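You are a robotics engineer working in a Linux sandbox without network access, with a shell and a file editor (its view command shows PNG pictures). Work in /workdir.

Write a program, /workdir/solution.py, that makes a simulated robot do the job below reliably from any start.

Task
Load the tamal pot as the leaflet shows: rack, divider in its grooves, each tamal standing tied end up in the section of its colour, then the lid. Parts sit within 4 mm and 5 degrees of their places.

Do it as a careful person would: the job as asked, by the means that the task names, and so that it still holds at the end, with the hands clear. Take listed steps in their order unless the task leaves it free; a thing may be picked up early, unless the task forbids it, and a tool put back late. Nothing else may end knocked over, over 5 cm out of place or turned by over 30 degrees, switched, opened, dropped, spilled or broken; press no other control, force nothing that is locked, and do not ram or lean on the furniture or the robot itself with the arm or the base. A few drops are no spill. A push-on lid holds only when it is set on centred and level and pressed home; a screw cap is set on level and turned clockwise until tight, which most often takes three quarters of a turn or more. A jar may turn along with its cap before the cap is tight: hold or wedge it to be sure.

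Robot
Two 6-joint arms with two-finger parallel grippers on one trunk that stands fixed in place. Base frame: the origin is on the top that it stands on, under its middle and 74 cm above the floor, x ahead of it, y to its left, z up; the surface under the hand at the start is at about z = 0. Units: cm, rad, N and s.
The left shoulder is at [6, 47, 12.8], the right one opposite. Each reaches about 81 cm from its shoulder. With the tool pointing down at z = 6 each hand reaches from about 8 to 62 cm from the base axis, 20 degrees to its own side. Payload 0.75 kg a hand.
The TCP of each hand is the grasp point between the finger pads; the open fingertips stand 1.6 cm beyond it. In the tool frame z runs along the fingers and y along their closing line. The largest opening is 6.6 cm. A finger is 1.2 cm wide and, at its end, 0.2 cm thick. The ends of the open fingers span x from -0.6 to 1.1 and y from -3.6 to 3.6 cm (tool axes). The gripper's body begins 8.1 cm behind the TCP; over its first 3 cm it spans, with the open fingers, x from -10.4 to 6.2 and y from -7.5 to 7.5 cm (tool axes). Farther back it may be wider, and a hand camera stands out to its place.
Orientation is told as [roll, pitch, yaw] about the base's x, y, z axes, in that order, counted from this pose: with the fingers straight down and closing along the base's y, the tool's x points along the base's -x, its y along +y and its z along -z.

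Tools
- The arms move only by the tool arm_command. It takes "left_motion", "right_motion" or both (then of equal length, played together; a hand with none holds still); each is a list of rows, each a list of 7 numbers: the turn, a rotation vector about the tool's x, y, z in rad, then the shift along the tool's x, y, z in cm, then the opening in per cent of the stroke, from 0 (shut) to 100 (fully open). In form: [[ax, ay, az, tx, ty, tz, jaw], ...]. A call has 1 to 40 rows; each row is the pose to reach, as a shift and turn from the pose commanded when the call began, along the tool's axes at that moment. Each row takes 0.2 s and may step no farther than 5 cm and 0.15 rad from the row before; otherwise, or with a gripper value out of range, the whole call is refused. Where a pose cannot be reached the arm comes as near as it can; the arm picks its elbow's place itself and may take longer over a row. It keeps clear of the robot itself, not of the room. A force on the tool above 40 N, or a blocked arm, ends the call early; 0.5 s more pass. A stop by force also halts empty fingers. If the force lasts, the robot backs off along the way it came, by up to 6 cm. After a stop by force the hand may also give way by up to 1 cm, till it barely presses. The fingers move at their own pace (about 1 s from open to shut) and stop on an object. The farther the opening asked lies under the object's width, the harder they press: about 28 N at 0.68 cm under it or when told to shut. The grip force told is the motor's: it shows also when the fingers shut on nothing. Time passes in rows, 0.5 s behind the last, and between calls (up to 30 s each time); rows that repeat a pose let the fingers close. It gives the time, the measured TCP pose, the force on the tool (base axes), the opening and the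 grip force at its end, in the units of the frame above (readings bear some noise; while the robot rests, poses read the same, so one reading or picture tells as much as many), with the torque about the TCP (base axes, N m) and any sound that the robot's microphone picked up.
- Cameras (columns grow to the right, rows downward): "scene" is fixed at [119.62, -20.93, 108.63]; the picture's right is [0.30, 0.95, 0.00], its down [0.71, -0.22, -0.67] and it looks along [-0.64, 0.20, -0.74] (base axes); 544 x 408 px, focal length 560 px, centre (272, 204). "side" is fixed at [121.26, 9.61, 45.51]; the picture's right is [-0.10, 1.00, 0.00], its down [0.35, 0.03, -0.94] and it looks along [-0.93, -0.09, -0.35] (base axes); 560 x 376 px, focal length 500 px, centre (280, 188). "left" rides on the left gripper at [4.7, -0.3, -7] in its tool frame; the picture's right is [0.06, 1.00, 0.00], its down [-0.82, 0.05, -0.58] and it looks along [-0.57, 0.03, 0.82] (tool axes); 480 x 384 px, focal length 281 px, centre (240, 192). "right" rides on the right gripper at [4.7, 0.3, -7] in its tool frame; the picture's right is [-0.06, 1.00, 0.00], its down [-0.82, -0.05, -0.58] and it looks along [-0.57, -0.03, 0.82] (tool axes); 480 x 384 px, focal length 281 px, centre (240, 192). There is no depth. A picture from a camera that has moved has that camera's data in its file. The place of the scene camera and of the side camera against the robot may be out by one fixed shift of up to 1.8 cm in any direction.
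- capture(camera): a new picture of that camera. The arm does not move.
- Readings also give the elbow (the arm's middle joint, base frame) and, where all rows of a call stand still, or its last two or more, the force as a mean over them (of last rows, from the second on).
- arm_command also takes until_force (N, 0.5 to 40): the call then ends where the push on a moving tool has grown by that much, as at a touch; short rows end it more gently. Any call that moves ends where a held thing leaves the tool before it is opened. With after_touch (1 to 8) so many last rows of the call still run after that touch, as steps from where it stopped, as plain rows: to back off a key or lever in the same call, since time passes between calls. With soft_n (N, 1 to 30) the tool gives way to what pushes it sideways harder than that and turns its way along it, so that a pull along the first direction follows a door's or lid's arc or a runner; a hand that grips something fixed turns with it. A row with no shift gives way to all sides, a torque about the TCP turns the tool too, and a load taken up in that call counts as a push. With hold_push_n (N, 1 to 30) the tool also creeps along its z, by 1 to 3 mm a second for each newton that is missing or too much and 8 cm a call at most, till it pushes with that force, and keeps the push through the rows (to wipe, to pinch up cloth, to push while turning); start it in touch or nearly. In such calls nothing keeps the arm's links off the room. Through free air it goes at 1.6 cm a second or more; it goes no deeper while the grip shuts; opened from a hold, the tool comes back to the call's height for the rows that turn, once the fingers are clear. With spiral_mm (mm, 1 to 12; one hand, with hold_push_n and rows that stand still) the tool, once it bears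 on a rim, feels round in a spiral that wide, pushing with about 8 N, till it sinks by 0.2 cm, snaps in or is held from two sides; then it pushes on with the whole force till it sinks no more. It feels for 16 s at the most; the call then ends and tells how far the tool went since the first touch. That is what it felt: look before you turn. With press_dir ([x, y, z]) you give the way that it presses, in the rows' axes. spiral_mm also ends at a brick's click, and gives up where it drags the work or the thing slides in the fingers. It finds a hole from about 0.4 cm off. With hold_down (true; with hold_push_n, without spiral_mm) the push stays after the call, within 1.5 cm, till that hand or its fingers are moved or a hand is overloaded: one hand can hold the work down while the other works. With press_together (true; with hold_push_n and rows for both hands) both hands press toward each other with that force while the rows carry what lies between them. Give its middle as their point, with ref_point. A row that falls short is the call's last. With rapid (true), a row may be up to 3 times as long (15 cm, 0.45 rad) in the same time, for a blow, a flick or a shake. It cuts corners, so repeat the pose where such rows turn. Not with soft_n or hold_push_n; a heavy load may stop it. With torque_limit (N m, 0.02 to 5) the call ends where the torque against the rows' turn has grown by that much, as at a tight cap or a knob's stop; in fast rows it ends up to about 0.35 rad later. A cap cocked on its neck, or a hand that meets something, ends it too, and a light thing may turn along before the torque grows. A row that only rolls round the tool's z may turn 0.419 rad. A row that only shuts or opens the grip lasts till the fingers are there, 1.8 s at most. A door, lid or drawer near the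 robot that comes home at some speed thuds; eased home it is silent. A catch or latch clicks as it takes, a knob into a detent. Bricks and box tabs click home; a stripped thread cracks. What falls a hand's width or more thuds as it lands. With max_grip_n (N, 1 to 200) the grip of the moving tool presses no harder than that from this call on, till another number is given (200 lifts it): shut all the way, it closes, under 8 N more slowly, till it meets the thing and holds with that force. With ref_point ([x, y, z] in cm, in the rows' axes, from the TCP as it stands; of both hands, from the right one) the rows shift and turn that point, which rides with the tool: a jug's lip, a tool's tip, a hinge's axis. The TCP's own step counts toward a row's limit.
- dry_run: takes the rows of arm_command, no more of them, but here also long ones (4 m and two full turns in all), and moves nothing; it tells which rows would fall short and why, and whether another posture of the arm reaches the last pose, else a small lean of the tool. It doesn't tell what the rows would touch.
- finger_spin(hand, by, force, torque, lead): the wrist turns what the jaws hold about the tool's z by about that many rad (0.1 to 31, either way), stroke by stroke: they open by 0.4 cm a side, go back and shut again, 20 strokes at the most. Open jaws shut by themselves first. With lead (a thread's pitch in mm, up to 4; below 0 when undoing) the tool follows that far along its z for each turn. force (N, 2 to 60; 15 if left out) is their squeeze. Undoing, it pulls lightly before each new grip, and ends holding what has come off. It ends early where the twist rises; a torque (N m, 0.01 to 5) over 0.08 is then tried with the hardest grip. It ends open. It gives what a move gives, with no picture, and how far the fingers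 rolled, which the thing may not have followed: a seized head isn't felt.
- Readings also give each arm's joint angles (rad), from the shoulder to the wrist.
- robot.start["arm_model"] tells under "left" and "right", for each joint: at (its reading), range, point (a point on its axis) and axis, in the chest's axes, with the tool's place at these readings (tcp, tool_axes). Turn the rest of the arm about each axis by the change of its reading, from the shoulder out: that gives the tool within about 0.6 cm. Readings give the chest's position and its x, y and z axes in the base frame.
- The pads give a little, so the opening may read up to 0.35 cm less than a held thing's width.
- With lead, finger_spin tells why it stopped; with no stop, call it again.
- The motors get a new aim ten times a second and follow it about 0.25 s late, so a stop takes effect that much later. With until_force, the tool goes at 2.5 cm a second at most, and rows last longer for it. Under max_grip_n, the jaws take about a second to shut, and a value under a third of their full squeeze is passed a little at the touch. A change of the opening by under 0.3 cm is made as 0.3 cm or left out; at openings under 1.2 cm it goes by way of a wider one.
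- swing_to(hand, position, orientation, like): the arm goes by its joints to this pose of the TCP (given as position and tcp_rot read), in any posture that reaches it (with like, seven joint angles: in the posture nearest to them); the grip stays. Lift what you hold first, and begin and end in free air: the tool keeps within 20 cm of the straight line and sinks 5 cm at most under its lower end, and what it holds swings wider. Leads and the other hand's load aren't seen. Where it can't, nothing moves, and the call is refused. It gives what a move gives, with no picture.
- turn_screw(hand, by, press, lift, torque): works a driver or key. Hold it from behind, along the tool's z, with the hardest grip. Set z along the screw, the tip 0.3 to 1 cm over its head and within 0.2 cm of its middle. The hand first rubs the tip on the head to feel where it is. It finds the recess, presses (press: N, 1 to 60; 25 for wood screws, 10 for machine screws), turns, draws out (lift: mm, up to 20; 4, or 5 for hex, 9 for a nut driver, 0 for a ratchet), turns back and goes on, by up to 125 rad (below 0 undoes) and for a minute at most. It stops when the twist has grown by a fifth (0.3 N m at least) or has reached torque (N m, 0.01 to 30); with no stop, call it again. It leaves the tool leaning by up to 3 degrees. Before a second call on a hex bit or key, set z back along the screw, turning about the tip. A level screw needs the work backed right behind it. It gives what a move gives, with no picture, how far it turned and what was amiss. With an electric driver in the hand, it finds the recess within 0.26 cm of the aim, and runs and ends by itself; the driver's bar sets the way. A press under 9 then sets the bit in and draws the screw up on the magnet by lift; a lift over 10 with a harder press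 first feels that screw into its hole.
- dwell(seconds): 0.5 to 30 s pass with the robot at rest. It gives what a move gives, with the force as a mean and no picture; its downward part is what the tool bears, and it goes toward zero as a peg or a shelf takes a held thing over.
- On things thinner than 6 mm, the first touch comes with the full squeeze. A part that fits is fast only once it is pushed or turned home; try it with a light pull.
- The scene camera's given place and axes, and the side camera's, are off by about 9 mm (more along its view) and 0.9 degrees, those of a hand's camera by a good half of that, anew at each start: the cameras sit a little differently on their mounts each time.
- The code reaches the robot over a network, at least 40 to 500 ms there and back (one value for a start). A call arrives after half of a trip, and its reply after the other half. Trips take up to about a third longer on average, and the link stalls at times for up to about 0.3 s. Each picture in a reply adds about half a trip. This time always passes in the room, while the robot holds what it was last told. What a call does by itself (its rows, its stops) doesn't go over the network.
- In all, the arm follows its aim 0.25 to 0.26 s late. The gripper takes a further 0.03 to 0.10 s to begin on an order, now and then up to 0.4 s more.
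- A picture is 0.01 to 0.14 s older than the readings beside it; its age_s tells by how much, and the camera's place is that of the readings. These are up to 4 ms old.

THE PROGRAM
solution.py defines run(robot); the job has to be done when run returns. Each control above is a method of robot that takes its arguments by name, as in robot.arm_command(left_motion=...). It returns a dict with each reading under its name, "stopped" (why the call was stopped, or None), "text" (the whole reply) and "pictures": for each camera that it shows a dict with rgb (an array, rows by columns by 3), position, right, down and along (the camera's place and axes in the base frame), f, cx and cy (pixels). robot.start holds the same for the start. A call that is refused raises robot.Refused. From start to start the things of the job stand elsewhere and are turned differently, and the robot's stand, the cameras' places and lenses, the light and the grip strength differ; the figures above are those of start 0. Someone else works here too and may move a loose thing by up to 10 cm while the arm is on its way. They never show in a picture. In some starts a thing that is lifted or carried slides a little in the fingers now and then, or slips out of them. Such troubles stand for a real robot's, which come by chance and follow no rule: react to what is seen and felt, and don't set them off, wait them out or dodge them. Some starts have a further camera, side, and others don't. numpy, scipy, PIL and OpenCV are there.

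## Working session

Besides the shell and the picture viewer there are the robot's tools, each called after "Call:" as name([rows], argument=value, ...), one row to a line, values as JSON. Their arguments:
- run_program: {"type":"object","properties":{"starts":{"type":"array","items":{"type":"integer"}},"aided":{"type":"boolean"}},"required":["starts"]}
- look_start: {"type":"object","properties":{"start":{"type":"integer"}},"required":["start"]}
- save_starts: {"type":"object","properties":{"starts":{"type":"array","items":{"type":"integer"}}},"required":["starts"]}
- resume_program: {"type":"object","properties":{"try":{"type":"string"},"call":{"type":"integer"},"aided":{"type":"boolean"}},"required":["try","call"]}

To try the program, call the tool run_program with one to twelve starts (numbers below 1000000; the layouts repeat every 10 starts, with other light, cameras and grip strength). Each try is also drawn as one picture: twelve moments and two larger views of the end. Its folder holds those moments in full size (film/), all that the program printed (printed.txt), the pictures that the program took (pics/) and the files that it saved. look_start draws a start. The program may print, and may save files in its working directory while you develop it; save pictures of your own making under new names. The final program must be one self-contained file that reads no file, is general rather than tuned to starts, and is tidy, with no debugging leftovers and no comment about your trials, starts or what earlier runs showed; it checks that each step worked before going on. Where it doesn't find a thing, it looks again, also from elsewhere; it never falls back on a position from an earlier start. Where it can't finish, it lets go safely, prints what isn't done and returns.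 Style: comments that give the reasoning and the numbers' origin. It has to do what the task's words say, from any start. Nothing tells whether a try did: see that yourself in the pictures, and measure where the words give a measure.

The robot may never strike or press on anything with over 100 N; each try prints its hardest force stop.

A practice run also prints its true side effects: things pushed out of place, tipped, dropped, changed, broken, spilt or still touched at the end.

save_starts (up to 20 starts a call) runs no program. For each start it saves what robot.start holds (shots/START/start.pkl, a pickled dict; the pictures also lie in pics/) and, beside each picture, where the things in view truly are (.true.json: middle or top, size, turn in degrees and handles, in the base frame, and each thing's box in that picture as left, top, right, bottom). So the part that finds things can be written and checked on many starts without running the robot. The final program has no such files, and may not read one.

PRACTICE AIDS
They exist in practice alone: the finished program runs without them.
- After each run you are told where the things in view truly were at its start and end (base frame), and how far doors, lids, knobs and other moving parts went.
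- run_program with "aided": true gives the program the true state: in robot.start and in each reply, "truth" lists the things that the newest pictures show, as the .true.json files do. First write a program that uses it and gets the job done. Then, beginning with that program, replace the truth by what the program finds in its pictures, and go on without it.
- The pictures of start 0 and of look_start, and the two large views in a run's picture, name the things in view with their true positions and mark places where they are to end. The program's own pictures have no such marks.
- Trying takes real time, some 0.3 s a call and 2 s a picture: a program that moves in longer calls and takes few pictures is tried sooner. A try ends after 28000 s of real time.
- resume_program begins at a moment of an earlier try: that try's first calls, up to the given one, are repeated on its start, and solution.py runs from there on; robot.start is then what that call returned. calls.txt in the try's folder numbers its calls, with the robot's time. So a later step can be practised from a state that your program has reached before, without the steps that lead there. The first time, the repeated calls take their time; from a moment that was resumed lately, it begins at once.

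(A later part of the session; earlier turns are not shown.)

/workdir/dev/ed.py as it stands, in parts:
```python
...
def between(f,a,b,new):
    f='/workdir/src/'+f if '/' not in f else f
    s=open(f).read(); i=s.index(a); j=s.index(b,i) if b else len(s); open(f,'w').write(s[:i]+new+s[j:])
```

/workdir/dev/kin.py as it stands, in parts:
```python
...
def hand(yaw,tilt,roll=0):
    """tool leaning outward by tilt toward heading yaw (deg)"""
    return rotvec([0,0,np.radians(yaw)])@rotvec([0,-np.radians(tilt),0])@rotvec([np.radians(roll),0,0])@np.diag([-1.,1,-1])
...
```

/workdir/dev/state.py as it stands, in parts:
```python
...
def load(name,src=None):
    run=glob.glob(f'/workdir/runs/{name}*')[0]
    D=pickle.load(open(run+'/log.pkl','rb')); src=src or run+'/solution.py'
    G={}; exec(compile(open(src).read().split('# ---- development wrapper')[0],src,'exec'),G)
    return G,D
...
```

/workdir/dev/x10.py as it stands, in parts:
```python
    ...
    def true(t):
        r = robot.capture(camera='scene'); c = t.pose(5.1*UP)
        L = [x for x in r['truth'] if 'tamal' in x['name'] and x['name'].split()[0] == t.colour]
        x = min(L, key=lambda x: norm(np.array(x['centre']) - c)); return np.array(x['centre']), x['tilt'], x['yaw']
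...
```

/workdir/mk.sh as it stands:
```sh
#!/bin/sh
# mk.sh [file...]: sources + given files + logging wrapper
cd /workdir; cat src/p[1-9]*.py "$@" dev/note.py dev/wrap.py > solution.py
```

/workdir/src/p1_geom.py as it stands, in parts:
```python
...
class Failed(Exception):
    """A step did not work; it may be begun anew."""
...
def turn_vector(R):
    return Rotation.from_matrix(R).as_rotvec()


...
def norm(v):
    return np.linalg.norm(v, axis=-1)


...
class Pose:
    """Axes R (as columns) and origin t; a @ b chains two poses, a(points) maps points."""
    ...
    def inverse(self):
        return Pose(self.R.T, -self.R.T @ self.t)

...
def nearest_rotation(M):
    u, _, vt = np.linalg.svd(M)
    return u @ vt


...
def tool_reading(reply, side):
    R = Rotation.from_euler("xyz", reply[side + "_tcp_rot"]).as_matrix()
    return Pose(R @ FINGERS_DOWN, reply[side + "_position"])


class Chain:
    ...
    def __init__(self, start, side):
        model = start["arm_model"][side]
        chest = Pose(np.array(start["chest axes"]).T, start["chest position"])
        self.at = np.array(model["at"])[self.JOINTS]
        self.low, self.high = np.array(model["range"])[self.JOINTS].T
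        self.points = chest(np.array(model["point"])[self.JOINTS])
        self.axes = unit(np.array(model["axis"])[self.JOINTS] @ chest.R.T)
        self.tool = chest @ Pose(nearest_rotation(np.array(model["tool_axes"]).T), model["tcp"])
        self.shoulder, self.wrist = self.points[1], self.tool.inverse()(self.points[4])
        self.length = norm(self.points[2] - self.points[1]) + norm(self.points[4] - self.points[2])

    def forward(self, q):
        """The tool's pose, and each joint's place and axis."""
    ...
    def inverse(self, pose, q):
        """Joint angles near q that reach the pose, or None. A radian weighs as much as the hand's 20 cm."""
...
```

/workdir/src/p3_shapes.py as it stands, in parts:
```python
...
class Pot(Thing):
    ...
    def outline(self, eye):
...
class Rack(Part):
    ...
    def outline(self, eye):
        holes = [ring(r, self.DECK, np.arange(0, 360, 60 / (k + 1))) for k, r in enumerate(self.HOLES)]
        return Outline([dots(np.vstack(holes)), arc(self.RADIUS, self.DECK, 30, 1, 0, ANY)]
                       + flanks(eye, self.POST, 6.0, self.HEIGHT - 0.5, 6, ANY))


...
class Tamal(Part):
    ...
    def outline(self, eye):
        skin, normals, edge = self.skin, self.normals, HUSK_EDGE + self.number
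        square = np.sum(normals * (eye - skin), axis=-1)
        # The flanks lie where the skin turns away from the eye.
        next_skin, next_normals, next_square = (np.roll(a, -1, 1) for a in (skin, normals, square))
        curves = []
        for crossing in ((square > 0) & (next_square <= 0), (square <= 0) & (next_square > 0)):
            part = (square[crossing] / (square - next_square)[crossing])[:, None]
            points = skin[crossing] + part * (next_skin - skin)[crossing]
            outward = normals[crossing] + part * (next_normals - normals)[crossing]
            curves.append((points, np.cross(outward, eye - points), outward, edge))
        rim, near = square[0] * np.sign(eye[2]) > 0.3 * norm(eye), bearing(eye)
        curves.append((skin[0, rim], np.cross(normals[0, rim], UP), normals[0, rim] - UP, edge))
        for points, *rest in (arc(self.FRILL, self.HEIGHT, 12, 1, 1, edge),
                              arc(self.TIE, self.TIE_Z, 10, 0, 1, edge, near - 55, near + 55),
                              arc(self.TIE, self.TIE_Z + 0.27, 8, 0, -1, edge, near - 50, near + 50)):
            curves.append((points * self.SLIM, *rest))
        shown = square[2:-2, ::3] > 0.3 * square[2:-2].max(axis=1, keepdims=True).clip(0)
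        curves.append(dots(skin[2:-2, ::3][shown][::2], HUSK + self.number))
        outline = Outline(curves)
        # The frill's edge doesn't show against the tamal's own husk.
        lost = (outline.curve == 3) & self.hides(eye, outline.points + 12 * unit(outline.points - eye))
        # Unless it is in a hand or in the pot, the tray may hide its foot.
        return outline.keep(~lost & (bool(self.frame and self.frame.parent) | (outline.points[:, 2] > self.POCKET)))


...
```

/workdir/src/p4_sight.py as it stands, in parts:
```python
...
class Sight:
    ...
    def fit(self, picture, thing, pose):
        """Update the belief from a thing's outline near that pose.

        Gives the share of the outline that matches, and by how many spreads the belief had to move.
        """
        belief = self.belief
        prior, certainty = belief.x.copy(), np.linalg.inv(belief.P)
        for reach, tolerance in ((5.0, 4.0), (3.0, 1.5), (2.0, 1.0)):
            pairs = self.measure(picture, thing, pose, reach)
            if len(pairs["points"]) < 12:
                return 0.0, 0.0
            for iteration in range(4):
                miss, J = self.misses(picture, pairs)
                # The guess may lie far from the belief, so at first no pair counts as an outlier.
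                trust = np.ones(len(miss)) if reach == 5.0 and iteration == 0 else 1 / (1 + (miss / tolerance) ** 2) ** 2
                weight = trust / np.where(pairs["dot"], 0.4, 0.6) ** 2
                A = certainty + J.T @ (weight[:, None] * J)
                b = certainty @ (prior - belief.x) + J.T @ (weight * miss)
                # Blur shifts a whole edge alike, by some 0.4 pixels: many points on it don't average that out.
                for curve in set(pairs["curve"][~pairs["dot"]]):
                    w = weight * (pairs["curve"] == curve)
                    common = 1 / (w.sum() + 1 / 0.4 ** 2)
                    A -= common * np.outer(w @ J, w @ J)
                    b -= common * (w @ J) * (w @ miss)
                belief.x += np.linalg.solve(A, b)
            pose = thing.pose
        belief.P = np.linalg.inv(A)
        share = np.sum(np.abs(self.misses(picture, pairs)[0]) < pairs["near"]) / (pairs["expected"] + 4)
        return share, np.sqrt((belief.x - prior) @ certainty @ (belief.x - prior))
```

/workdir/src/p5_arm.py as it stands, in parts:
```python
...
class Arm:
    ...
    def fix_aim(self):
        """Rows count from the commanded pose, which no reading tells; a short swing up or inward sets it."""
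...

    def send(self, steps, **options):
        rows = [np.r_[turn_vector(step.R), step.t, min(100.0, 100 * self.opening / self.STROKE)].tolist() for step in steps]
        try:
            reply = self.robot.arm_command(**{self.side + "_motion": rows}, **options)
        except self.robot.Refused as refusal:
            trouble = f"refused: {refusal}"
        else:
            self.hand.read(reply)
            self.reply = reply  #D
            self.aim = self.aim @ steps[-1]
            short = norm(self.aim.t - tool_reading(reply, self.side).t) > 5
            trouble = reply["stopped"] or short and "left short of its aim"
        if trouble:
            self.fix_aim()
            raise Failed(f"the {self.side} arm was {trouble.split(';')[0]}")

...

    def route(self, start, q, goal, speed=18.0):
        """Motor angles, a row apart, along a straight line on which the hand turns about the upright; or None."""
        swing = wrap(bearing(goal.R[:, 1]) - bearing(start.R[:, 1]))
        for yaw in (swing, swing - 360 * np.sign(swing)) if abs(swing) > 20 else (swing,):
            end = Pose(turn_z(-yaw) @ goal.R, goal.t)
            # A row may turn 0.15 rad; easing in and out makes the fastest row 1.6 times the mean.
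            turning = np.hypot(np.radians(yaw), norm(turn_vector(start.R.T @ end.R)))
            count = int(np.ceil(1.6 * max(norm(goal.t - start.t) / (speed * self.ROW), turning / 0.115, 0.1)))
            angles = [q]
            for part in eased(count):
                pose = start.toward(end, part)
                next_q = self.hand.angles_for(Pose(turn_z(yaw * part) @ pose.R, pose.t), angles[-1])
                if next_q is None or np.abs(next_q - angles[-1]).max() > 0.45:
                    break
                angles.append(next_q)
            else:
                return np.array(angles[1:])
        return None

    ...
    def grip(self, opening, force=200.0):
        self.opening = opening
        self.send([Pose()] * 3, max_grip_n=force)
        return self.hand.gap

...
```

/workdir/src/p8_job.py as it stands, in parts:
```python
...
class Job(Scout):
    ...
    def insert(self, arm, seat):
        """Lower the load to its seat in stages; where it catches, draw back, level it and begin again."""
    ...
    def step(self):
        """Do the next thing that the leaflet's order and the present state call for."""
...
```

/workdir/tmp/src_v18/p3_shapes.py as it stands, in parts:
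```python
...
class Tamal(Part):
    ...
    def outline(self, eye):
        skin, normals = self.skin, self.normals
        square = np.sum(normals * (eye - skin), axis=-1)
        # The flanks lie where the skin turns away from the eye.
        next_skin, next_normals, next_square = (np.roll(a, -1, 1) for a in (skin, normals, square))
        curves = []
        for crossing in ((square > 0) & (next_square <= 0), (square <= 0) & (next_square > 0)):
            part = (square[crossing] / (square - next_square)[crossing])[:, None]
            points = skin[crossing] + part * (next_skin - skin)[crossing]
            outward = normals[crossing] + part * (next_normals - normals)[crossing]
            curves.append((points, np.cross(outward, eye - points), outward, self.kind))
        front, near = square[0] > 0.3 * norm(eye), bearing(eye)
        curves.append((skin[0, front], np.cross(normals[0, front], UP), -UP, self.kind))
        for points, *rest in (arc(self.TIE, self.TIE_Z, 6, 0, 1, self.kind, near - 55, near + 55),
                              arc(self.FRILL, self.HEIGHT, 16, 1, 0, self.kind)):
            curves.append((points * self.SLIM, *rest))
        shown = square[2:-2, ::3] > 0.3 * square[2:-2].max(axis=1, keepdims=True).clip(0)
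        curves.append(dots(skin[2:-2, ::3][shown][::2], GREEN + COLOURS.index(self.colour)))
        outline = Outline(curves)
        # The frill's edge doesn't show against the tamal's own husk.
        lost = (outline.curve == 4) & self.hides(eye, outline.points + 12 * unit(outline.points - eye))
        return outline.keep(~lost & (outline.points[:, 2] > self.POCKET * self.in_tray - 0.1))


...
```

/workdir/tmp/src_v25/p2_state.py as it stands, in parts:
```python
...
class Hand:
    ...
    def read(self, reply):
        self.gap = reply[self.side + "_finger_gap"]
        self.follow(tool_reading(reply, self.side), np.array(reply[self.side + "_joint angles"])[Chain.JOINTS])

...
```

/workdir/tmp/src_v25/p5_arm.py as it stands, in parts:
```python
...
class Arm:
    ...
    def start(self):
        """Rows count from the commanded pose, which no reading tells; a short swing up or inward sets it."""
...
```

```bash
cd /workdir && cat src/p8_job.py; cat dev/note.py dev/wrap.py dev/pr.sh dev/state.py dev/ed.py dev/replay.py
```

```text
# ---------------------------------------------------------------- the job

class Job(Scout):
    PATIENCE = 14       # steps in a row that bring no part home

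    def __init__(self, robot):
        super().__init__(robot)
        self.batches = [[self.rack], [self.divider], *(self.tamales[k:k + 3] for k in (0, 3, 6)), [self.lid]]
        self.done, self.surveyed = set(), False
        self.stirred = False    # whether the tamales in the pot need another look

    # ------------------------------------------------------------ taking and letting go

    def post_watcher(self, arm, part, hold, end, target):
        """A load hides its goal from its own hand's camera, so the other hand watches from the side."""
        poses = [(pose @ hold).shifted(rise * UP) for pose in (part.pose, end) for rise in (0, max(part.LIFT, 8))]
        angles = [q for q in map(arm.reach, poses) if q is not None] + [arm.hand.q]
        keep_off = np.vstack([arm.balls(q, part.OPENING) for q in angles] + [(*target + 7 * UP, 9)])
        return self.view(self.other(arm), target, 30, 30, 0, keep_off)

    def pick(self, arm, part, hold):
        """Close on a part and lift it. It is looked at again at each step, since it may have been moved."""
        arm.opening = part.opening(hold)
        self.travel(arm, part.hover(part.pose, hold))
        self.sure.discard(part)
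        if not self.see(arm.look(), part):
            raise Failed(f"the {part.name} is no longer where it was")
        arm.settle(part.hover(part.pose, hold), part.PAD, 0.25)
        arm.move(part.pose @ hold, speed=6.0)
        self.see(arm.look(), part)
        arm.settle(part.pose @ hold, part.PAD, 0.13, 5)
        gap = arm.grip(0.0, part.FORCE)
        note('|gap', gap)  #D
        if not part.GAPS[0] < gap < part.GAPS[1]:
            raise Failed(f"the fingers didn't close on the {part.name}")
        arm.load, arm.load_gap, part.origin = part, gap, part.pose
        self.put(part, part.pose, spread_of(0.15, 1.5, 1.5), arm.hand)
        pinch = part.frame.local.inverse()(part.PAD)
        arm.move(arm.pose.shifted(part.LIFT * UP), speed=7.0)
        self.check_load(arm, [arm.look()])
        if norm(part.frame.local(pinch) - part.PAD) > 0.9:
            raise Failed(f"the {part.name} has slid too far to be carried")

    def check_load(self, arm, pictures):
        """A tamal may be hard to see down in the pot, but it keeps the fingers apart."""
        part = arm.load
        note('|gap', arm.hand.gap)  #D
        if not arm.holding:
            raise Failed(f"the {part.name} has slipped out")
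        if not self.see_load(arm, pictures) and not isinstance(part, Tamal):
            raise Failed(f"the {part.name} isn't seen in the fingers")

    def carrying(self, arm, pose):
        """The tool's pose that gives the load this pose."""
        return pose @ arm.load.frame.local.inverse()

    def let_go(self, arm, pose, parent=None):
        """Open, and draw the fingers up off the load, which comes to rest at that pose."""
        part, arm.load = arm.load, None
        self.put(part, pose, spread_of([0.2, 0.2, 0.1], 1, 2), parent)
        arm.grip(max(part.OPENING, arm.hand.gap + 1.15))
        arm.move(part.hover(pose, pose.inverse() @ arm.pose), speed=6.0)

    def set_down(self, arm, pose):
        """Bring the load to rest at a pose where nothing is in its way."""
        part = arm.load
        self.see_load(arm, [arm.look()])
        if norm((part.pose.t - pose.t)[:2]) > 1.5:
            self.travel(arm, self.carrying(arm, pose).shifted(part.LIFT * UP))
            self.see_load(arm, [arm.look()])
        for height in (2.5, -0.1):
            if part.pose.t[2] > pose.t[2] + height:
                self.see(self.other(arm).look(), part)
                arm.settle(self.carrying(arm, pose).shifted((part.pose.t[2] - pose.t[2]) * UP), part.frame.local.t, 0.25, 2)
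                arm.move(self.carrying(arm, pose).shifted(height * UP), speed=4.0, learn=False)
        self.let_go(arm, pose, self.pot.frame if self.over_pot(pose.t) else None)

    def free(self, arm):
        """Leave the hand empty, open and raised, whatever has gone wrong. A load goes back where it came from."""
        if arm.holding:
            with contextlib.suppress(Failed):
                self.set_down(arm, arm.load.origin)
        if arm.holding:
            with contextlib.suppress(Failed):
                arm.move(arm.pose.shifted((BOARD - arm.load.pose.t[2]) * UP), speed=3.0, learn=False, until_force=10)
        if arm.load:
            self.lose(arm.load)
            arm.load = None
        with contextlib.suppress(Failed):
            if arm.opening == 0:
                arm.grip(max(Tamal.OPENING, arm.hand.gap + 1.15))
            if arm.pose.t[2] < 16:
                arm.move(arm.pose.shifted(5 * UP), speed=6.0)

    # ------------------------------------------------------------ into the pot; poses are in the pot's frame

    def watch(self, arm, entering=False):
        """Look at the load and the pot from both hands. Gives the load's pose."""
        pictures = [self.other(arm).look(), arm.look()]
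        self.pot.frame.loosen(spread_of([0.03, 0.03, 0], 0, 0.2))
        if not any([self.see(picture, self.pot) for picture in pictures]) and entering:
            self.sure.discard(self.pot)
            raise Failed("the pot is no longer where it was")
        if arm.load is self.divider:
            self.rack.frame.loosen(spread_of([0.08, 0.08, 0], 0.2, 0.5))
            for picture in pictures:
                self.see(picture, self.rack)
        self.check_load(arm, pictures)
        pose = self.in_pot(arm.load)
        note('|at', pose.t, 'tilt', np.degrees(pose.R[:2, 2]), 'yaw %.1f' % pose.yaw, arm.reply[arm.side + '_force'])  #D
        return pose

    def loading(self, arm, pose):
        return self.carrying(arm, self.pot.pose @ pose)

    def staged(self, arm, seat, stage):
        """The load's pose at the end of a stage."""
        outward = -unit(seat.R @ arm.load.frame.local.inverse().t * [1, 1, 0])
        place = self.in_pot(self.rack)(Rack.HEIGHT * UP) if stage.on_post else seat.t
        return Pose(turn(np.cross(UP, outward) * np.radians(stage.tilt)) @ seat.R,
                    place * [1, 1, 0] + stage.shift * outward + stage.height * UP)

    def sink(self, arm, start, end, circle):
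        """Lower the load. Circling lets it find its way past an edge before it bears on it hard."""
        if circle:
            count, angles = int((start.t[2] - end.t[2]) / 0.05), [arm.hand.q]
            for k in range(1, count + 1):
                pose = start.toward(end, k / count).shifted(circle * min(1, k / 3, (count - k) / 3) * heading(55 * k))
                angles.append(arm.hand.angles_for(self.loading(arm, pose), angles[-1]))
                if angles[-1] is None:
                    raise Failed(f"the {arm.side} arm can't reach into the pot")
            arm.drive(angles[1:], learn=False)
            return
        # The arm gives 7 N for each cm that it is held up, so a long way down needs a guard.
        guard = dict(until_force=18) if start.t[2] - end.t[2] > 3 else {}
        for _ in range(3):
            arm.move(self.loading(arm, end), speed=5.0, learn=False, **guard)
            if abs(self.in_pot(arm.load).t[2] - end.t[2]) < 0.25:
                return

    def land(self, arm, seat):
        """Set the load down from just above its seat. True if it has come to rest there."""
        part = arm.load
        arm.settle(self.loading(arm, self.staged(arm, seat, part.STAGES[-1])), part.frame.local.t, part.PLAY, 3)
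        for _ in range(2):
            for _ in range(5):
                arm.move(self.loading(arm, seat), speed=3.0, learn=False)
                miss = self.in_pot(part).t - seat.t
                note('|land', miss)  #D
                if miss[2] < 0.15 and norm(miss[:2]) < part.PLAY:
                    break
            pose = self.watch(arm)
            if pose.t[2] > part.REST + 0.4 or pose.tilt > 4:
                return False
            if norm((pose.t - seat.t)[:2]) < part.PLAY + 0.06:
                break
        return True

    def insert(self, arm, seat):
        """Lower the load to its seat in stages; where it catches, draw back, level it and begin again."""
        part, entry = arm.load, arm.load.STAGES[0]
        self.travel(arm, self.loading(arm, self.staged(arm, seat, entry)))
        for attempt in range(part.ATTEMPTS):
            self.watch(arm, entering=True)
            start = self.staged(arm, seat, entry)
            arm.settle(self.loading(arm, start), part.frame.local.t, part.AIM)
            for stage in part.STAGES[1:]:
                end = self.staged(arm, seat, stage)
                note('|to', end.t)  #D
                self.sink(arm, start, end, stage.circle * (1 + attempt / 10))
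                pose, start = self.watch(arm) if stage.watched else self.in_pot(part), end
                if pose.t[2] > stage.height + 0.4 or (end.inverse() @ pose).tilt > 3:
                    break
            else:
                if self.land(arm, seat):
                    return
            note('|CAUGHT')  #D
            arm.move(arm.pose.shifted((entry.height - self.in_pot(part).t[2]) * UP), speed=4.0)
        raise Failed(f"the {part.name} doesn't go in")

    # ------------------------------------------------------------ the steps

    def load(self, part, plan):
        """Bring a part home, and see that it sits right once the fingers are off it."""
        _, arm, hold, seat = plan
        note('\n== %s risk %.1f %s yaw %.0f lean %.0f seat %.0f' % (part.name, plan.risk, arm.side, bearing((part.pose @ hold).R[:, 1]) - 90, 180 - hold.tilt, seat.yaw), part.pose.t)  #D
        if not self.see(self.post_watcher(arm, part, hold, self.pot.pose @ seat, self.pot.pose(12 * UP)), self.pot):
            self.sure.discard(self.pot)
            raise Failed("the pot is no longer where it was")
        self.pick(arm, part, hold)
        self.stirred = part in self.tamales
        self.insert(arm, seat)
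        pose = self.in_pot(part)
        self.let_go(arm, self.pot.pose @ Pose(turn_z(pose.yaw), (*pose.t[:2], part.REST)), self.pot.frame)
        seen = [self.see(picture, part) for picture in (self.other(arm).look(), arm.look())]
        pose = self.in_pot(part)
        note('|home', pose.t, 'tilt', np.degrees(pose.R[:2, 2]), 'yaw %.1f' % pose.yaw)  #D
        if not any(seen) or not part.is_home(pose):
            raise Failed(f"the {part.name} isn't seen to sit right")
        self.done.add(part)
        self.stirred = part in self.tamales and self.done.issuperset(self.tamales)

    def rescue(self, tamal):
        """Stand a tamal that can't go straight into the pot on a free spot of the board. False if it can't be had."""
        # The board has no hollows, so what lies between two things' places is on it.
        places = [self.pot.pose.t] + [(part.origin or part.pose).t for part in (self.rack, self.divider, self.lid) if part.frame]
        spots = [(a + b)[:2] / 2 for a, b in itertools.combinations_with_replacement(places, 2)]
        risk, arm, hold, end = self.planner.rescue(tamal, spots)
        if arm:
            note('\n== RESCUE %s risk %.1f %s lean %.0f at %.1f tool' % (tamal.name, risk, arm.side, 180 - hold.tilt, hold(tamal.PAD)[2]), (tamal.pose @ hold).R[:, 2], 'end', end.t, end.tilt, (end @ hold).R[:, 2])  #D
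            self.post_watcher(arm, tamal, hold, end, end.t + 5 * UP)
            self.pick(arm, tamal, hold)
            self.set_down(arm, end)
        return bool(arm)

    def inspect(self):
        """See that the tamales in the pot still stand in their places; any other is to be done again."""
        unseen = self.done.intersection(self.tamales)
        for picture in self.views(self.pot.pose.t) if unseen else ():
            self.see(picture, self.pot)
            for tamal in [tamal for tamal in self.tamales if tamal in unseen]:
                tamal.frame.loosen(spread_of([0.1, 0.1, 0], 1, 0))
                if self.see(picture, tamal) and tamal.is_home(self.in_pot(tamal)):
                    unseen.remove(tamal)
            if not unseen:
                break
        self.done -= unseen
        self.sure -= unseen
        self.stirred = False

    def allot_slots(self, batch):
        """Fill a row from far to near, so that the hand never passes low over the earlier ones."""
        section = self.pot.pose @ batch[0].section
        free = [slot for slot in Tamal.SLOTS if slot not in [tamal.slot for tamal in self.done.intersection(batch)]]
        for tamal in set(batch) - self.done:
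            shoulder = self.nearest_arm(tamal.pose.t).chain.shoulder
            if tamal.frame.parent:
                tamal.slot = min(free, key=lambda slot: norm(section((*slot, 0)) - tamal.pose.t))
            else:
                tamal.slot = max(free, key=lambda slot: norm(section((*slot, 0)) - shoulder))

    def step(self):
        """Do the next thing that the leaflet's order and the present state call for."""
        if not self.surveyed:
            self.survey()
            self.surveyed = True
        self.glance()
        batch = next(batch for batch in self.batches if not self.done.issuperset(batch))
        waiting = [part for part in batch if part not in self.done]
        for thing in (self.pot, *waiting):
            if thing not in self.sure:
                self.find(thing)
        tamales = batch[0] in self.tamales
        if tamales:
            self.allot_slots(batch)
        for part in waiting:
            if part.is_home(self.in_pot(part)):
                self.done.add(part)
                return
        strays = [part for part in waiting if tamales and (part.frame.parent or part.pose.tilt > 20)]
        if any(self.rescue(tamal) for tamal in strays):
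            return
        if self.stirred:
            self.inspect()
            return
        plans = {part: self.planner.stance(part, self.pot) for part in waiting if part not in strays}
        part = min(plans, key=lambda part: plans[part].risk, default=None)
        if part and plans[part].arm:
            self.load(part, plans[part])
        elif not (tamales and any(self.rescue(tamal) for tamal in plans)):
            self.sure -= set(waiting)
            raise Failed(f"no arm can take the {waiting[0].name}")

    def work(self):
        idle = most = 0
        while self.lid not in self.done and idle < self.PATIENCE:
            try:
                self.step()
            except Failed as trouble:
                note('\nTROUBLE')  #D
                print(f"Beginning anew: {trouble}.")
                for arm in self.arms:
                    self.free(arm)
            idle = 0 if len(self.done) > most else idle + 1
            most = max(most, len(self.done))

    def finish(self):
        """Take the hands away, and tell how far the job has got."""
        for arm in self.arms:
            self.free(arm)
            with contextlib.suppress(Failed):
                self.make_way(arm, self.pot.pose.t if self.pot.frame else self.WORK_AREA[0])
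        undone = [part.name for batch in self.batches for part in batch if part not in self.done]
        print("Not in place: " + ", ".join(undone) + "." if undone else "The pot is loaded and closed.")


def run(robot):
    job = Job(robot)
    job.begin()
    try:
        job.work()
    except Missing as missing:
        print(f"Giving up: {missing}.")
    job.finish()

np.set_printoptions(precision=2,suppress=True,linewidth=200)
_seen=[-1]
def note(*a):
    n=len(ROBOT.log)
    if n!=_seen[0]: print('\n%d'%n,end=' '); _seen[0]=n
    print(*a,end=' ')


# ---- development wrapper: logs every call so that it can be replayed offline
import pickle as _pk, time as _tm, traceback as _tb
class _Logged:
    def __init__(s,robot): s._r=robot; s.start=robot.start; s.Refused=robot.Refused; s.log=[]
    def __getattr__(s,name):
        f=getattr(s._r,name)
        def call(**kw):
            try: r=f(**kw)
            except s.Refused as e:
                s.log.append((name,kw,'REFUSED '+str(e))); print('REFUSED',len(s.log),name,str(e)[:300]); raise
            s.log.append((name,kw,r))
            if r.get('stopped'): print('\n  STOP',len(s.log),r['stopped'].split(';')[0])
            return r
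        return call
_run=run
def run(robot):
    global ROBOT
    ROBOT=L=_Logged(robot); t=_tm.process_time()
    try: _run(L)
    except Exception: _tb.print_exc(file=__import__('sys').stdout)
    finally:
        print('calls',len(L.log),'cpu %.0f'%(_tm.process_time()-t))
        _pk.dump(dict(start=dict(robot.start),log=[(n,k,r if isinstance(r,str) else dict(r)) for n,k,r in L.log]),open('log.pkl','wb'))
#!/bin/sh
# pr.sh RUN from to : compact log
f=$(ls -d /workdir/runs/$1* | head -1)
awk -v a=${2:-0} -v b=${3:-99999} '{ if ($1 ~ /^[0-9]+$/) n=$1; if (n>=a && n<=b) print }' $f/printed.txt | sed -E 's/\|see d[0-9.]* sc[0-9.]* +(pot|rack) sh0.[6-9][0-9]* su[0-4][0-9.]* +//g; s/\|glance [a-z]+ 0.[5-9][0-9]* //g; s/(divider|rack|lid|[a-z]+ tamal) sh/sh/g; s/Beginning anew: //; s/  +/ /g' | grep -vE '^[0-9]+ *$' | cut -c1-${W:-260}
"""state.get(RUN, n): replays a logged try up to call n with its own solution (or src) and gives (G, job, log)"""
import sys,pickle,glob,os,io,contextlib,numpy as np
class End(BaseException): pass
class Refused(Exception): pass
def side_of(k): return 'left' if 'left_motion' in k or k.get('hand')=='left' else 'right'
class Mock:
    Refused=Refused
    def __init__(s,D,upto,hook=None): s.D=D; s.start=D['start']; s.log=[]; s.upto=upto; s.last=D['start']; s.hook=hook; s.extra=0
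    def __getattr__(s,name):
        def call(**kw):
            L=s.D['log']
            if s.hook: s.hook()
            if len(s.log)>=min(s.upto,len(L)): raise End
            if name=='capture':
                while len(s.log)<len(L) and L[len(s.log)][0]!='capture':
                    s.log.append(L[len(s.log)])
                    if not isinstance(s.log[-1][2],str): s.last=s.log[-1][2]
                if len(s.log)>=len(L): raise End
            n,k,r=L[len(s.log)]
            if name!='capture' and n=='capture' and s.extra<12:
                s.extra+=1; return dict(s.last,stopped=None)
            s.extra=0
            if n!=name or k.get('camera')!=kw.get('camera'): print('DIVERGED at',len(s.log)+1,n,name,file=sys.stderr); raise End
            s.log.append((n,k,r))
            if isinstance(r,str): raise Refused(r)
            if name!='capture': s.last=r
            return r
        return call
def load(name,src=None):
    run=glob.glob(f'/workdir/runs/{name}*')[0]
    D=pickle.load(open(run+'/log.pkl','rb')); src=src or run+'/solution.py'
    G={}; exec(compile(open(src).read().split('# ---- development wrapper')[0],src,'exec'),G)
    return G,D
def get(name,upto=10**6,src=None,quiet=True):
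    G,D=load(name,src)
    M=G['ROBOT']=Mock(D,upto); job=G['Job'](M)
    with contextlib.redirect_stdout(io.StringIO() if quiet else sys.stdout):
        try:
            if hasattr(job,"begin"): job.begin()
            job.work()
        except End: pass
        except G['Failed'] as e: print('failed',e,file=sys.stderr)
    return G,job,D
def sub(f,a,b,n=1):
    f='/workdir/src/'+f if '/' not in f else f
    s=open(f).read(); assert s.count(a)>=1,(f,a); open(f,'w').write(s.replace(a,b) if n==0 else s.replace(a,b,n))
def between(f,a,b,new):
    f='/workdir/src/'+f if '/' not in f else f
    s=open(f).read(); i=s.index(a); j=s.index(b,i) if b else len(s); open(f,'w').write(s[:i]+new+s[j:])
"""replay.py RUN [solution file] [call numbers to draw...]: runs a program against a logged try"""
import sys,pickle,glob,os,numpy as np,cv2
sys.path.insert(0,'/workdir'); from mont import mont
run=glob.glob(f'/workdir/runs/{sys.argv[1]}*')[0]; args=sys.argv[2:]
src=args.pop(0) if args and args[0].endswith('.py') else run+'/solution.py'
scale=float(os.environ.get('SC',1.3)); cols=int(os.environ.get('COLS',3))
want=[int(a) for a in args]
D=pickle.load(open(run+'/log.pkl','rb'))
sys.path.insert(0,'/workdir/dev'); from state import End,Refused,Mock
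G={}; code=open(src).read().split('# ---- development wrapper')[0]; exec(compile(code,src,'exec'),G)
COL=[(0,255,255),(0,0,255),(255,255,0),(0,255,0),(255,0,255),(255,128,0),(255,255,255),(255,255,255),(255,255,255),(0,0,255)]+[(0,0,255)]*4
last={}; ims=[]; labs=[]
oi=G['Picture'].__init__
def pi(s,*a,**k): oi(s,*a,**k); last['pic']=s; last['n']=len(M.log)
G['Picture'].__init__=pi
si=G['Sight'].__init__
def s2(s,*a,**k): si(s,*a,**k); last['S']=s
G['Sight'].__init__=s2
def draw():
    if last.get('pic') is None or last['n'] not in want: return
    pic,S=last['pic'],last['S']; last['pic']=None
    im=cv2.resize((pic.rgb[...,::-1]**0.85*255).astype(np.uint8),None,fx=scale,fy=scale,interpolation=cv2.INTER_CUBIC)
    if not os.environ.get('RAW'):
      for t in S.things+([pic.fingers] if pic.fingers else []):
        pose=t.pose; o=S.visible(pic,t,pose)
        if not len(o.points): continue
        at,n,d=S.drawn(pic,o,pose); cl=pic.clear(at)|(t is pic.fingers)
        for a,b,k,c,z in zip(at,n,o.kind,cl,d):
            if z<1 or not np.all(np.abs(a)<2000) or not c: continue
            p=(a+.5)*scale-.5; dot=k==G["LINE"] or k>=G["DOT"]
            cv2.line(im,tuple(np.int32(p*16)),tuple(np.int32((p+(0 if dot else 3)*b)*16)),COL[k],2 if dot else 1,cv2.LINE_AA,4)
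    ims.append(im); labs.append(str(last['n']))
M=G['ROBOT']=Mock(D,max(want) if want else 10**6,draw)
try: G['run'](M)
except End: pass
except Exception:
    import traceback; traceback.print_exc()
draw()
if ims: mont(ims,'/workdir/tmp/m.png',min(cols,len(ims)),1,labs)
```

```bash
cd /workdir && cat dev/mkset.py dev/evalset.py dev/show.py; ls runs tmp | head -80; du -sh runs; df -h /workdir | tail -1
```

```text
"""snapshots of every tamal sighting in replays, for tests of the perception alone"""
import sys,numpy as np,pickle,inspect,io,contextlib; sys.path.insert(0,'/workdir/dev'); import state
out=[]
for name in sys.argv[2:]:
    G,D=state.load(name); M=G['ROBOT']=state.Mock(D,int(name.split(':')[1]) if ':' in name else 10**6); 
    oi=G['Picture'].__init__
    def pi(s,data,*a,**k): oi(s,data,*a,**k); s.data=data; s.n=len(M.log)
    G['Picture'].__init__=pi
    job=G['Job'](M); acc=job.accept
    def a2(pic,thing,pose):
        r=acc(pic,thing,pose)
        if isinstance(thing,G['Tamal']) and pic.fingers:
            st=[f.function for f in inspect.stack()[1:7]]
            if 'discover' in st or sum(isinstance(t,G['Tamal']) for t in job.things)<9: return r
            P=lambda p:(p.R,p.t); d=np.linalg.norm(pic.camera.pose.t-thing.pose([0,0,9]))
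            out.append(dict(run=name,n=pic.n,data=pic.data,cam=P(pic.camera.pose),local=P(pic.camera.local),gap=pic.fingers.frame.gap,ok=r,
                things=[(t.name,P(t.pose),getattr(t,'in_tray',0)) for t in job.things],target=job.things.index(thing),
                balls=[a.balls(a.hand.q,a.hand.gap) for a in job.arms if a.fingers is not pic.fingers][0],
                phase=('load' if 'see_load' in st else 'home' if 'is_home' in st else 'tray')+('-near' if d<17 else '-far')))
        return r
    job.accept=a2
    with contextlib.redirect_stdout(io.StringIO()):
        try: job.work()
        except (state.End,G['Failed']): pass
pickle.dump(out,open(sys.argv[1],'wb')); print(len(out))
import sys,numpy as np,pickle,collections,cv2,os,types; sys.path.insert(0,'/workdir'); from mont import mont
G={}; exec(compile(open('/workdir/solution.py').read().split('# ---- development wrapper')[0],'solution.py','exec'),G)
G['note']=lambda *a:None
Pose=G['Pose']; S=pickle.load(open('tmp/set0.pkl','rb'))+pickle.load(open('tmp/set1.pkl','rb'))
def build(s):
    B=G['Belief'](); things=[]
    for name,p,tray in s['things']:
        t=G['Tamal'](name.split()[0]) if 'tamal' in name else G[name.capitalize()](name); t.in_tray=tray
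        t.frame=G['Frame'](B,Pose(*p),G['spread_of'](0.2,1,2)); things.append(t)
    hand=G['Frame'](B,Pose(*s['cam'])@Pose(*s['local']).inverse(),G['spread_of'](0.01,0.01,0.01)); hand.gap=s['gap']
    cam=G['Frame'](B,Pose(*s['local']),G['spread_of'](0.01,0.01,0.01),hand)
    pic=G['Picture'](s['data'],cam,G['Fingers'](hand))
    arm=types.SimpleNamespace(fingers=None,hand=types.SimpleNamespace(q=0,gap=0),balls=lambda q,g:s['balls'])
    return G['Sight'](B,things,[arm]),pic,things[s['target']]
if __name__=='__main__':
    R=collections.defaultdict(list); rows=[]
    for i,s in enumerate(S):
        sight,pic,t=build(s); p0=t.pose
        sc,pose=sight.search(pic,t,p0,0.6,0); sh,su=sight.fit(pic,t,pose)
        R[s['run'][-1],s['phase']].append((sc,sh,su,np.linalg.norm(t.pose([0,0,9])-p0([0,0,9])))); rows.append((sh,i,s['run'],s['n'],t.name,s['phase'],round(sc,2)))
    for k,v in sorted(R.items()):
        v=np.array(v); print(k,len(v),'score',np.percentile(v[:,0],[0,10,50]).round(2),'share',np.percentile(v[:,1],[0,10,50,90]).round(2),'su',np.percentile(v[:,2],[50,100]).round(1),'move',np.percentile(v[:,3],[50,100]).round(2))
    want=[int(a) for a in sys.argv[1:]] or [r[1] for r in sorted(rows) if r[0]>0][:8]
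    ims=[]
    for i in want:
        sight,pic,t=build(S[i]); sc,pose=sight.search(pic,t,t.pose,0.6,0); sh,su=sight.fit(pic,t,pose); pairs=sight.measure(pic,t,t.pose,2.0)
        o=sight.visible(pic,t,t.pose); at,n,d=sight.drawn(pic,o,t.pose); at=at[pic.clear(at)]
        c=at.mean(0) if len(at) else pic.centre; h=max(40,np.abs(at-c).max()+15) if len(at) else 100; k=200/h
        M=np.float32([[k,0,200-k*c[0]],[0,k,200-k*c[1]]]); im=cv2.warpAffine((pic.rgb[...,::-1]**0.8*255).astype(np.uint8),M,(400,400),flags=cv2.INTER_CUBIC)
        hk=cv2.warpAffine(pic.husk(t.number),M,(400,400)); 
        for cn in cv2.findContours((hk>0.5).astype(np.uint8),cv2.RETR_LIST,cv2.CHAIN_APPROX_NONE)[0]: im[cn[:,0,1],cn[:,0,0]]=(255,255,255)
        for a in at: cv2.circle(im,tuple(np.int32((a-c)*k+200)),2,(255,0,0),-1)
        for a in pairs['found']: cv2.circle(im,tuple(np.int32((a-c)*k+200)),2,(0,255,255),-1)
        ims.append((im,'%d %s %s sc%.2f sh%.2f'%(i,S[i]['run'][-1],t.colour,sc,sh)))
    mont([i for i,_ in ims],'/workdir/tmp/m.png',4,1,[l for _,l in ims])
import sys,pickle,glob,numpy as np
np.set_printoptions(precision=2,suppress=True,linewidth=200)
run=glob.glob(f'/workdir/runs/{sys.argv[1]}*')[0]
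D=pickle.load(open(run+'/log.pkl','rb'))
a,b=int(sys.argv[2]),int(sys.argv[3])
for i in range(a,min(b,len(D['log']))+1):
    n,k,r=D['log'][i-1]
    if isinstance(r,str): print(i,n,r); continue
    if n=='capture': print(i,n,k); continue
    s='left' if 'left_motion' in k or k.get('hand')=='left' else 'right'
    rows=np.array(k.get(s+'_motion',[[0]*7]))
    print(i,n,s,len(rows),rows[-1],{x:k[x] for x in k if 'motion' not in x and x not in('like','orientation')},'t',r['t'],'pos',r[s+'_position'],'F',r[s+'_force'],'gap',r[s+'_finger_gap'],'gf',r[s+'_gripper_force'],r['stopped'] or '', [ (x,r[x]) for x in r if 'sound' in x or 'hear' in x])
    if len(sys.argv)>4: print(r['text'])
runs:
002_start9
003_start9
004_start4
005_start4
006_start5
007_start5
008_start5
009_start5
010_start5
011_start5
012_start5
013_start5
014_start5
015_start5
016_start5
018_start0
018_start2
018_start5
024_start2
024_start5
025_start3
025_start6

tmp:
a.py
a.txt
e.py
m.png
m1.png
m2.png
s.py
set0.pkl
set1.pkl
src_v18
src_v25
t.py
z.png
1.3G	runs
/dev/vda        252G  2.9G   79G   4% /
```

```bash
cd /workdir && ./mk.sh && sed -i "s/t.frame=G\['Frame'\](B,Pose(\*p),G\['spread_of'\](0.2,1,2)); things.append(t)/t.frame=G['Frame'](B,Pose(*p),G['spread_of'](0.2,1,2),None if tray or 'tamal' not in name else G['Frame'](B,Pose(),G['spread_of'](0.001,0.001,0.001))); things.append(t)/" dev/evalset.py && time python3 dev/evalset.py 2>&1 | tail -30
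```

```text
('0', 'home-far') 9 score [0.29 0.36 0.44] share [0.63 0.73 0.79 0.81] su [0.4 0.9] move [0.06 0.11]
('0', 'home-near') 9 score [0.4  0.43 0.48] share [0.6  0.7  0.76 0.8 ] su [1.4 2. ] move [0.24 0.34]
('0', 'load-far') 29 score [0.14 0.31 0.52] share [0.62 0.68 0.79 0.9 ] su [0.5 1.6] move [0.05 0.25]
('0', 'load-near') 29 score [0.23 0.34 0.5 ] share [0.32 0.62 0.73 0.8 ] su [1.  2.5] move [0.11 0.49]
('0', 'tray-far') 10 score [0.35 0.4  0.57] share [0.62 0.67 0.81 0.88] su [0.6 1.3] move [0.05 0.25]
('0', 'tray-near') 19 score [0.58 0.61 0.68] share [0.68 0.76 0.79 0.85] su [1.1 2.2] move [0.21 0.46]
('2', 'home-far') 1 score [0.45 0.45 0.45] share [0.75 0.75 0.75 0.75] su [0.6 0.6] move [0.03 0.03]
('2', 'home-near') 1 score [0.48 0.48 0.48] share [0.63 0.63 0.63 0.63] su [0.9 0.9] move [0.13 0.13]
('2', 'load-far') 3 score [0.29 0.32 0.42] share [0.   0.1  0.5  0.54] su [0.5 0.6] move [0.11 0.2 ]
('2', 'load-near') 3 score [0.48 0.49 0.55] share [0.69 0.71 0.78 0.81] su [1.5 1.7] move [0.15 0.16]
('2', 'tray-far') 32 score [0.28 0.32 0.58] share [0.   0.27 0.69 0.82] su [0.6 1.9] move [0.09 0.41]
('2', 'tray-near') 5 score [0.56 0.56 0.57] share [0.7  0.7  0.76 0.81] su [1.3 1.7] move [0.26 0.34]
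('5', 'home-far') 3 score [0.5  0.52 0.59] share [0.71 0.73 0.81 0.86] su [0.5 0.5] move [0.02 0.04]
('5', 'home-near') 3 score [0.25 0.28 0.38] share [0.7  0.71 0.74 0.81] su [1.2 1.2] move [0.22 0.24]
('5', 'load-far') 8 score [0.34 0.39 0.57] share [0.5  0.6  0.74 0.8 ] su [0.6 1.4] move [0.06 0.11]
('5', 'load-near') 8 score [0.38 0.43 0.5 ] share [0.67 0.7  0.79 0.87] su [0.9 1.7] move [0.13 0.17]
('5', 'tray-far') 26 score [0.38 0.41 0.57] share [0.   0.66 0.78 0.87] su [0.6 1.3] move [0.05 0.43]
('5', 'tray-near') 18 score [0.48 0.53 0.58] share [0.67 0.73 0.8  0.89] su [1.2 1.6] move [0.19 0.34]
real	0m12.615s
user	0m21.253s
sys	0m0.671s
```

```bash
cd /workdir && cat > tmp/e.py <<'EOF'
import sys; sys.path.insert(0,'/workdir/dev'); from ed import *
# A
sub('p1_geom.py','chest = Pose(np.array(start["chest axes"]).T, start["chest position"])','chest = Pose(nearest_rotation(np.array(start["chest axes"]).T), start["chest position"])')
between('p5_arm.py','    def send(self, steps','    def route(','''    def send(self, poses, **options):
        steps = [self.aim.inverse() @ pose for pose in poses]
        rows = [np.r_[turn_vector(step.R), step.t, min(100.0, 100 * self.opening / self.STROKE)].tolist() for step in steps]
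        try:
            reply = self.robot.arm_command(**{self.side + "_motion": rows}, **options)
        except self.robot.Refused as refusal:
            trouble = f"refused: {refusal}"
        else:
            self.hand.read(reply)
            self.reply = reply  #D
            self.aim = poses[-1]
            short = "out of reach" in reply["text"] or norm(self.aim.t - tool_reading(reply, self.side).t) > 5
            trouble = reply["stopped"] or short and "left short of its aim"
        if trouble:
            self.fix_aim()
            raise Failed(f"the {self.side} arm was {trouble.split(';')[0]}")

    def play(self, aims, **options):
        """Send joint aims as rows, of which a call takes 40."""
        poses = [self.chain.forward(q)[0] for q in aims]
        for first in range(0, len(poses), 40):
            self.send(poses[first:first + 40], **options)

''')
sub('p5_arm.py','self.send([Pose()] * 3, max_grip_n=force)','self.send([self.aim] * 3, max_grip_n=force)')
# G
between('p3_shapes.py','        # The flanks lie where the skin turns','        rim, near =','''        # The flanks lie where the skin turns away from the eye: going round it, or, seen end on, along it.
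        curves = []
        for axis, sign in ((1, 1), (1, -1), (0, np.sign(eye[2]))):
            next_skin, next_normals, next_square = (np.roll(a, -1, axis) for a in (skin, normals, square))
            crossing = (sign * square < 0) & (sign * next_square >= 0)
            crossing[-1] &= bool(axis)
            part = (square[crossing] / (square - next_square)[crossing])[:, None]
            points = skin[crossing] + part * (next_skin - skin)[crossing]
            outward = normals[crossing] + part * (next_normals - normals)[crossing]
            curves.append((points, np.cross(outward, eye - points), outward, edge))
''')
sub('p3_shapes.py','lost = (outline.curve == 3)','lost = (outline.curve == 4)')
sub('p4_sight.py','if len(pairs["points"]) < 12:','if len(pairs["points"]) < 9:')
EOF
python3 tmp/e.py && ./mk.sh && python3 dev/evalset.py 2>&1 | tail -30
```

```text
('0', 'home-far') 9 score [0.27 0.35 0.44] share [0.65 0.73 0.79 0.81] su [0.4 0.9] move [0.05 0.12]
('0', 'home-near') 9 score [0.34 0.37 0.49] share [0.6  0.71 0.79 0.82] su [1.6 2.4] move [0.28 0.4 ]
('0', 'load-far') 29 score [0.13 0.3  0.52] share [0.61 0.68 0.79 0.9 ] su [0.5 1.7] move [0.05 0.26]
('0', 'load-near') 29 score [0.24 0.33 0.48] share [0.34 0.64 0.76 0.8 ] su [1.1 2.5] move [0.11 0.5 ]
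('0', 'tray-far') 10 score [0.42 0.44 0.6 ] share [0.71 0.72 0.8  0.9 ] su [0.7 1.6] move [0.06 0.26]
('0', 'tray-near') 19 score [0.6  0.64 0.7 ] share [0.73 0.78 0.81 0.86] su [1.3 2.2] move [0.23 0.49]
('2', 'home-far') 1 score [0.48 0.48 0.48] share [0.79 0.79 0.79 0.79] su [0.6 0.6] move [0.03 0.03]
('2', 'home-near') 1 score [0.47 0.47 0.47] share [0.79 0.79 0.79 0.79] su [1.1 1.1] move [0.18 0.18]
('2', 'load-far') 3 score [0.29 0.32 0.44] share [0.45 0.46 0.46 0.66] su [0.7 0.9] move [0.14 0.15]
('2', 'load-near') 3 score [0.45 0.47 0.54] share [0.67 0.71 0.84 0.86] su [1.4 1.7] move [0.15 0.16]
('2', 'tray-far') 32 score [0.31 0.37 0.6 ] share [0.26 0.37 0.73 0.79] su [0.8 2.4] move [0.11 0.49]
('2', 'tray-near') 5 score [0.58 0.58 0.59] share [0.78 0.78 0.79 0.83] su [1.9 2.5] move [0.4  0.51]
('5', 'home-far') 3 score [0.51 0.53 0.59] share [0.65 0.69 0.82 0.89] su [0.4 0.6] move [0.02 0.06]
('5', 'home-near') 3 score [0.23 0.26 0.36] share [0.74 0.75 0.78 0.81] su [1.4 1.5] move [0.27 0.28]
('5', 'load-far') 8 score [0.35 0.39 0.58] share [0.59 0.63 0.73 0.81] su [0.6 1.3] move [0.06 0.12]
('5', 'load-near') 8 score [0.38 0.45 0.52] share [0.66 0.7  0.8  0.88] su [1.1 1.7] move [0.15 0.21]
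('5', 'tray-far') 26 score [0.44 0.46 0.59] share [0.41 0.67 0.81 0.87] su [0.8 1.9] move [0.06 0.41]
('5', 'tray-near') 18 score [0.53 0.55 0.61] share [0.69 0.76 0.82 0.9 ] su [1.3 1.9] move [0.22 0.35]
```

```bash
cd /workdir && python3 - <<'EOF'
import json,glob
for s in range(10):
    fs=glob.glob(f'shots/{s}/pics/*scene*.true.json')
    if not fs: print(s,'none'); continue
    d=json.load(open(fs[0]))
    L=d if isinstance(d,list) else d.get('things',d)
    print(s,[ (t.get('name'),t.get('middle') or t.get('top'),t.get('turn')) for t in L if 'tamal ' not in t.get('name','') and 'tamal_' not in t.get('name','')] if s==0 else [ (t.get('name'),t.get('middle') or t.get('top'),t.get('turn')) for t in L if 'leaf' in t.get('name','')])
EOF
grep -h "disc leaflet" runs/02*/printed.txt | cut -c1-400 | head
```

```text
0 [('steaming rack', None, None), ('pot divider', None, None), ('green tamal', None, None), ('green tamal', None, None), ('green tamal', None, None), ('red tamal', None, None), ('red tamal', None, None), ('red tamal', None, None), ('pink tamal', None, None), ('pink tamal', None, None), ('pink tamal', None, None), ('domed lid', None, None), ('leaflet', None, None)]
1 none
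2 [('leaflet', None, None)]
3 [('leaflet', None, None)]
4 [('leaflet', None, None)]
5 [('leaflet', None, None)]
6 [('leaflet', None, None)]
7 [('leaflet', None, None)]
8 [('leaflet', None, None)]
9 [('leaflet', None, None)]
0 |disc pot sc0.76 [27.33 -1.45] pot sh0.81 su2.2  |disc rack sc0.78 [ 43.74 -18.78] rack sh0.94 su2.1  |disc divider sc0.66 [50.9   0.87] divider sh0.91 su0.6  |disc lid sc0.75 [ 63.23 -17.28] lid sh0.96 su0.8  |disc leaflet sc0.73 [ 28.47 -24.69] leaflet sh0.67 su1.6  
0 |disc pot sc0.73 [25.41 -0.57] pot sh0.89 su0.9  |disc rack sc0.78 [ 41.8  -17.81] rack sh0.96 su0.9  |disc divider sc0.70 [49.76  1.46] divider sh0.92 su0.4  |disc lid sc0.75 [ 62.35 -16.48] lid sh0.95 su0.2  |disc leaflet sc0.75 [ 26.42 -21.04] leaflet sh0.79 su1.3  
0 |disc pot sc0.74 [28.41 -1.73] pot sh0.91 su1.2  |disc rack sc0.76 [ 41.67 -17.94] rack sh0.93 su1.5  |disc divider sc0.62 [49.97  1.23] divider sh0.88 su0.5  |disc lid sc0.72 [ 62.24 -16.81] lid sh0.91 su0.3  |disc leaflet sc0.75 [ 26.94 -22.47] leaflet sh0.62 su2.1  REFUSED 2 swing_to it found no way there; nothing moved
0 |disc pot sc0.76 [25.71 -2.07] pot sh0.89 su1.0  |disc rack sc0.76 [ 42.72 -18.88] rack sh0.96 su0.6  |disc divider sc0.69 [50.9   0.65] divider sh0.93 su0.2  |disc lid sc0.75 [ 63.16 -17.38] lid sh0.94 su0.5  |disc leaflet sc0.74 [ 20.12 -20.91] leaflet sh0.82 su1.1  
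```

```bash
cd /workdir && python3 - <<'EOF'
import json,glob
for s in range(10):
    fs=glob.glob(f'shots/{s}/pics/*scene*.true.json')
    if not fs: print(s,'none'); continue
    d=json.load(open(fs[0]))
    L=d if isinstance(d,list) else d.get('things',d)
    print(s,[t for t in L if 'leaf' in t.get('name','')])
EOF
```

```text
0 [{'name': 'leaflet', 'centre': [19.0, -25.7, 13.3], 'size': [42.0, 19.3, 26.5], 'yaw': 140.0, 'tilt': 0, 'foot_top_z': [0.0, 26.5], 'box': [45, 82, 215, 290]}]
1 none
2 [{'name': 'leaflet', 'centre': [22.0, -28.2, 14.4], 'size': [42.0, 19.3, 26.5], 'yaw': 119.0, 'tilt': 3, 'foot_top_z': [0.0, 28.7], 'box': [15, 74, 231, 284]}]
3 [{'name': 'leaflet', 'centre': [20.9, -26.9, 13.9], 'size': [42.0, 19.3, 26.5], 'yaw': 121.0, 'tilt': 2, 'foot_top_z': [0.0, 27.9], 'box': [0, 84, 220, 312]}]
4 [{'name': 'leaflet', 'centre': [24.4, -30.6, 13.3], 'size': [42.0, 19.3, 26.5], 'yaw': 132.0, 'tilt': 0, 'foot_top_z': [0.0, 26.5], 'box': [0, 79, 228, 297]}]
5 [{'name': 'leaflet', 'centre': [21.4, -27.7, 13.3], 'size': [42.0, 19.3, 26.5], 'yaw': 140.0, 'tilt': 0, 'foot_top_z': [0.0, 26.5], 'box': [8, 84, 208, 279]}]
6 [{'name': 'leaflet', 'centre': [15.1, -27.8, 13.3], 'size': [42.0, 19.3, 26.5], 'yaw': 146.0, 'tilt': 0, 'foot_top_z': [0.0, 26.5], 'box': [42, 51, 213, 242]}]
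7 [{'name': 'leaflet', 'centre': [17.0, -26.7, 13.3], 'size': [42.0, 19.3, 26.5], 'yaw': 130.0, 'tilt': 0, 'foot_top_z': [0.0, 26.5], 'box': [25, 71, 209, 289]}]
8 [{'name': 'leaflet', 'centre': [14.6, -24.8, 13.3], 'size': [42.0, 19.3, 26.5], 'yaw': 147.0, 'tilt': 0, 'foot_top_z': [0.0, 26.5], 'box': [18, 52, 225, 253]}]
9 [{'name': 'leaflet', 'centre': [18.8, -20.7, 13.3], 'size': [42.0, 19.3, 26.5], 'yaw': 137.0, 'tilt': 0, 'foot_top_z': [0.0, 26.5], 'box': [26, 47, 245, 247]}]
```

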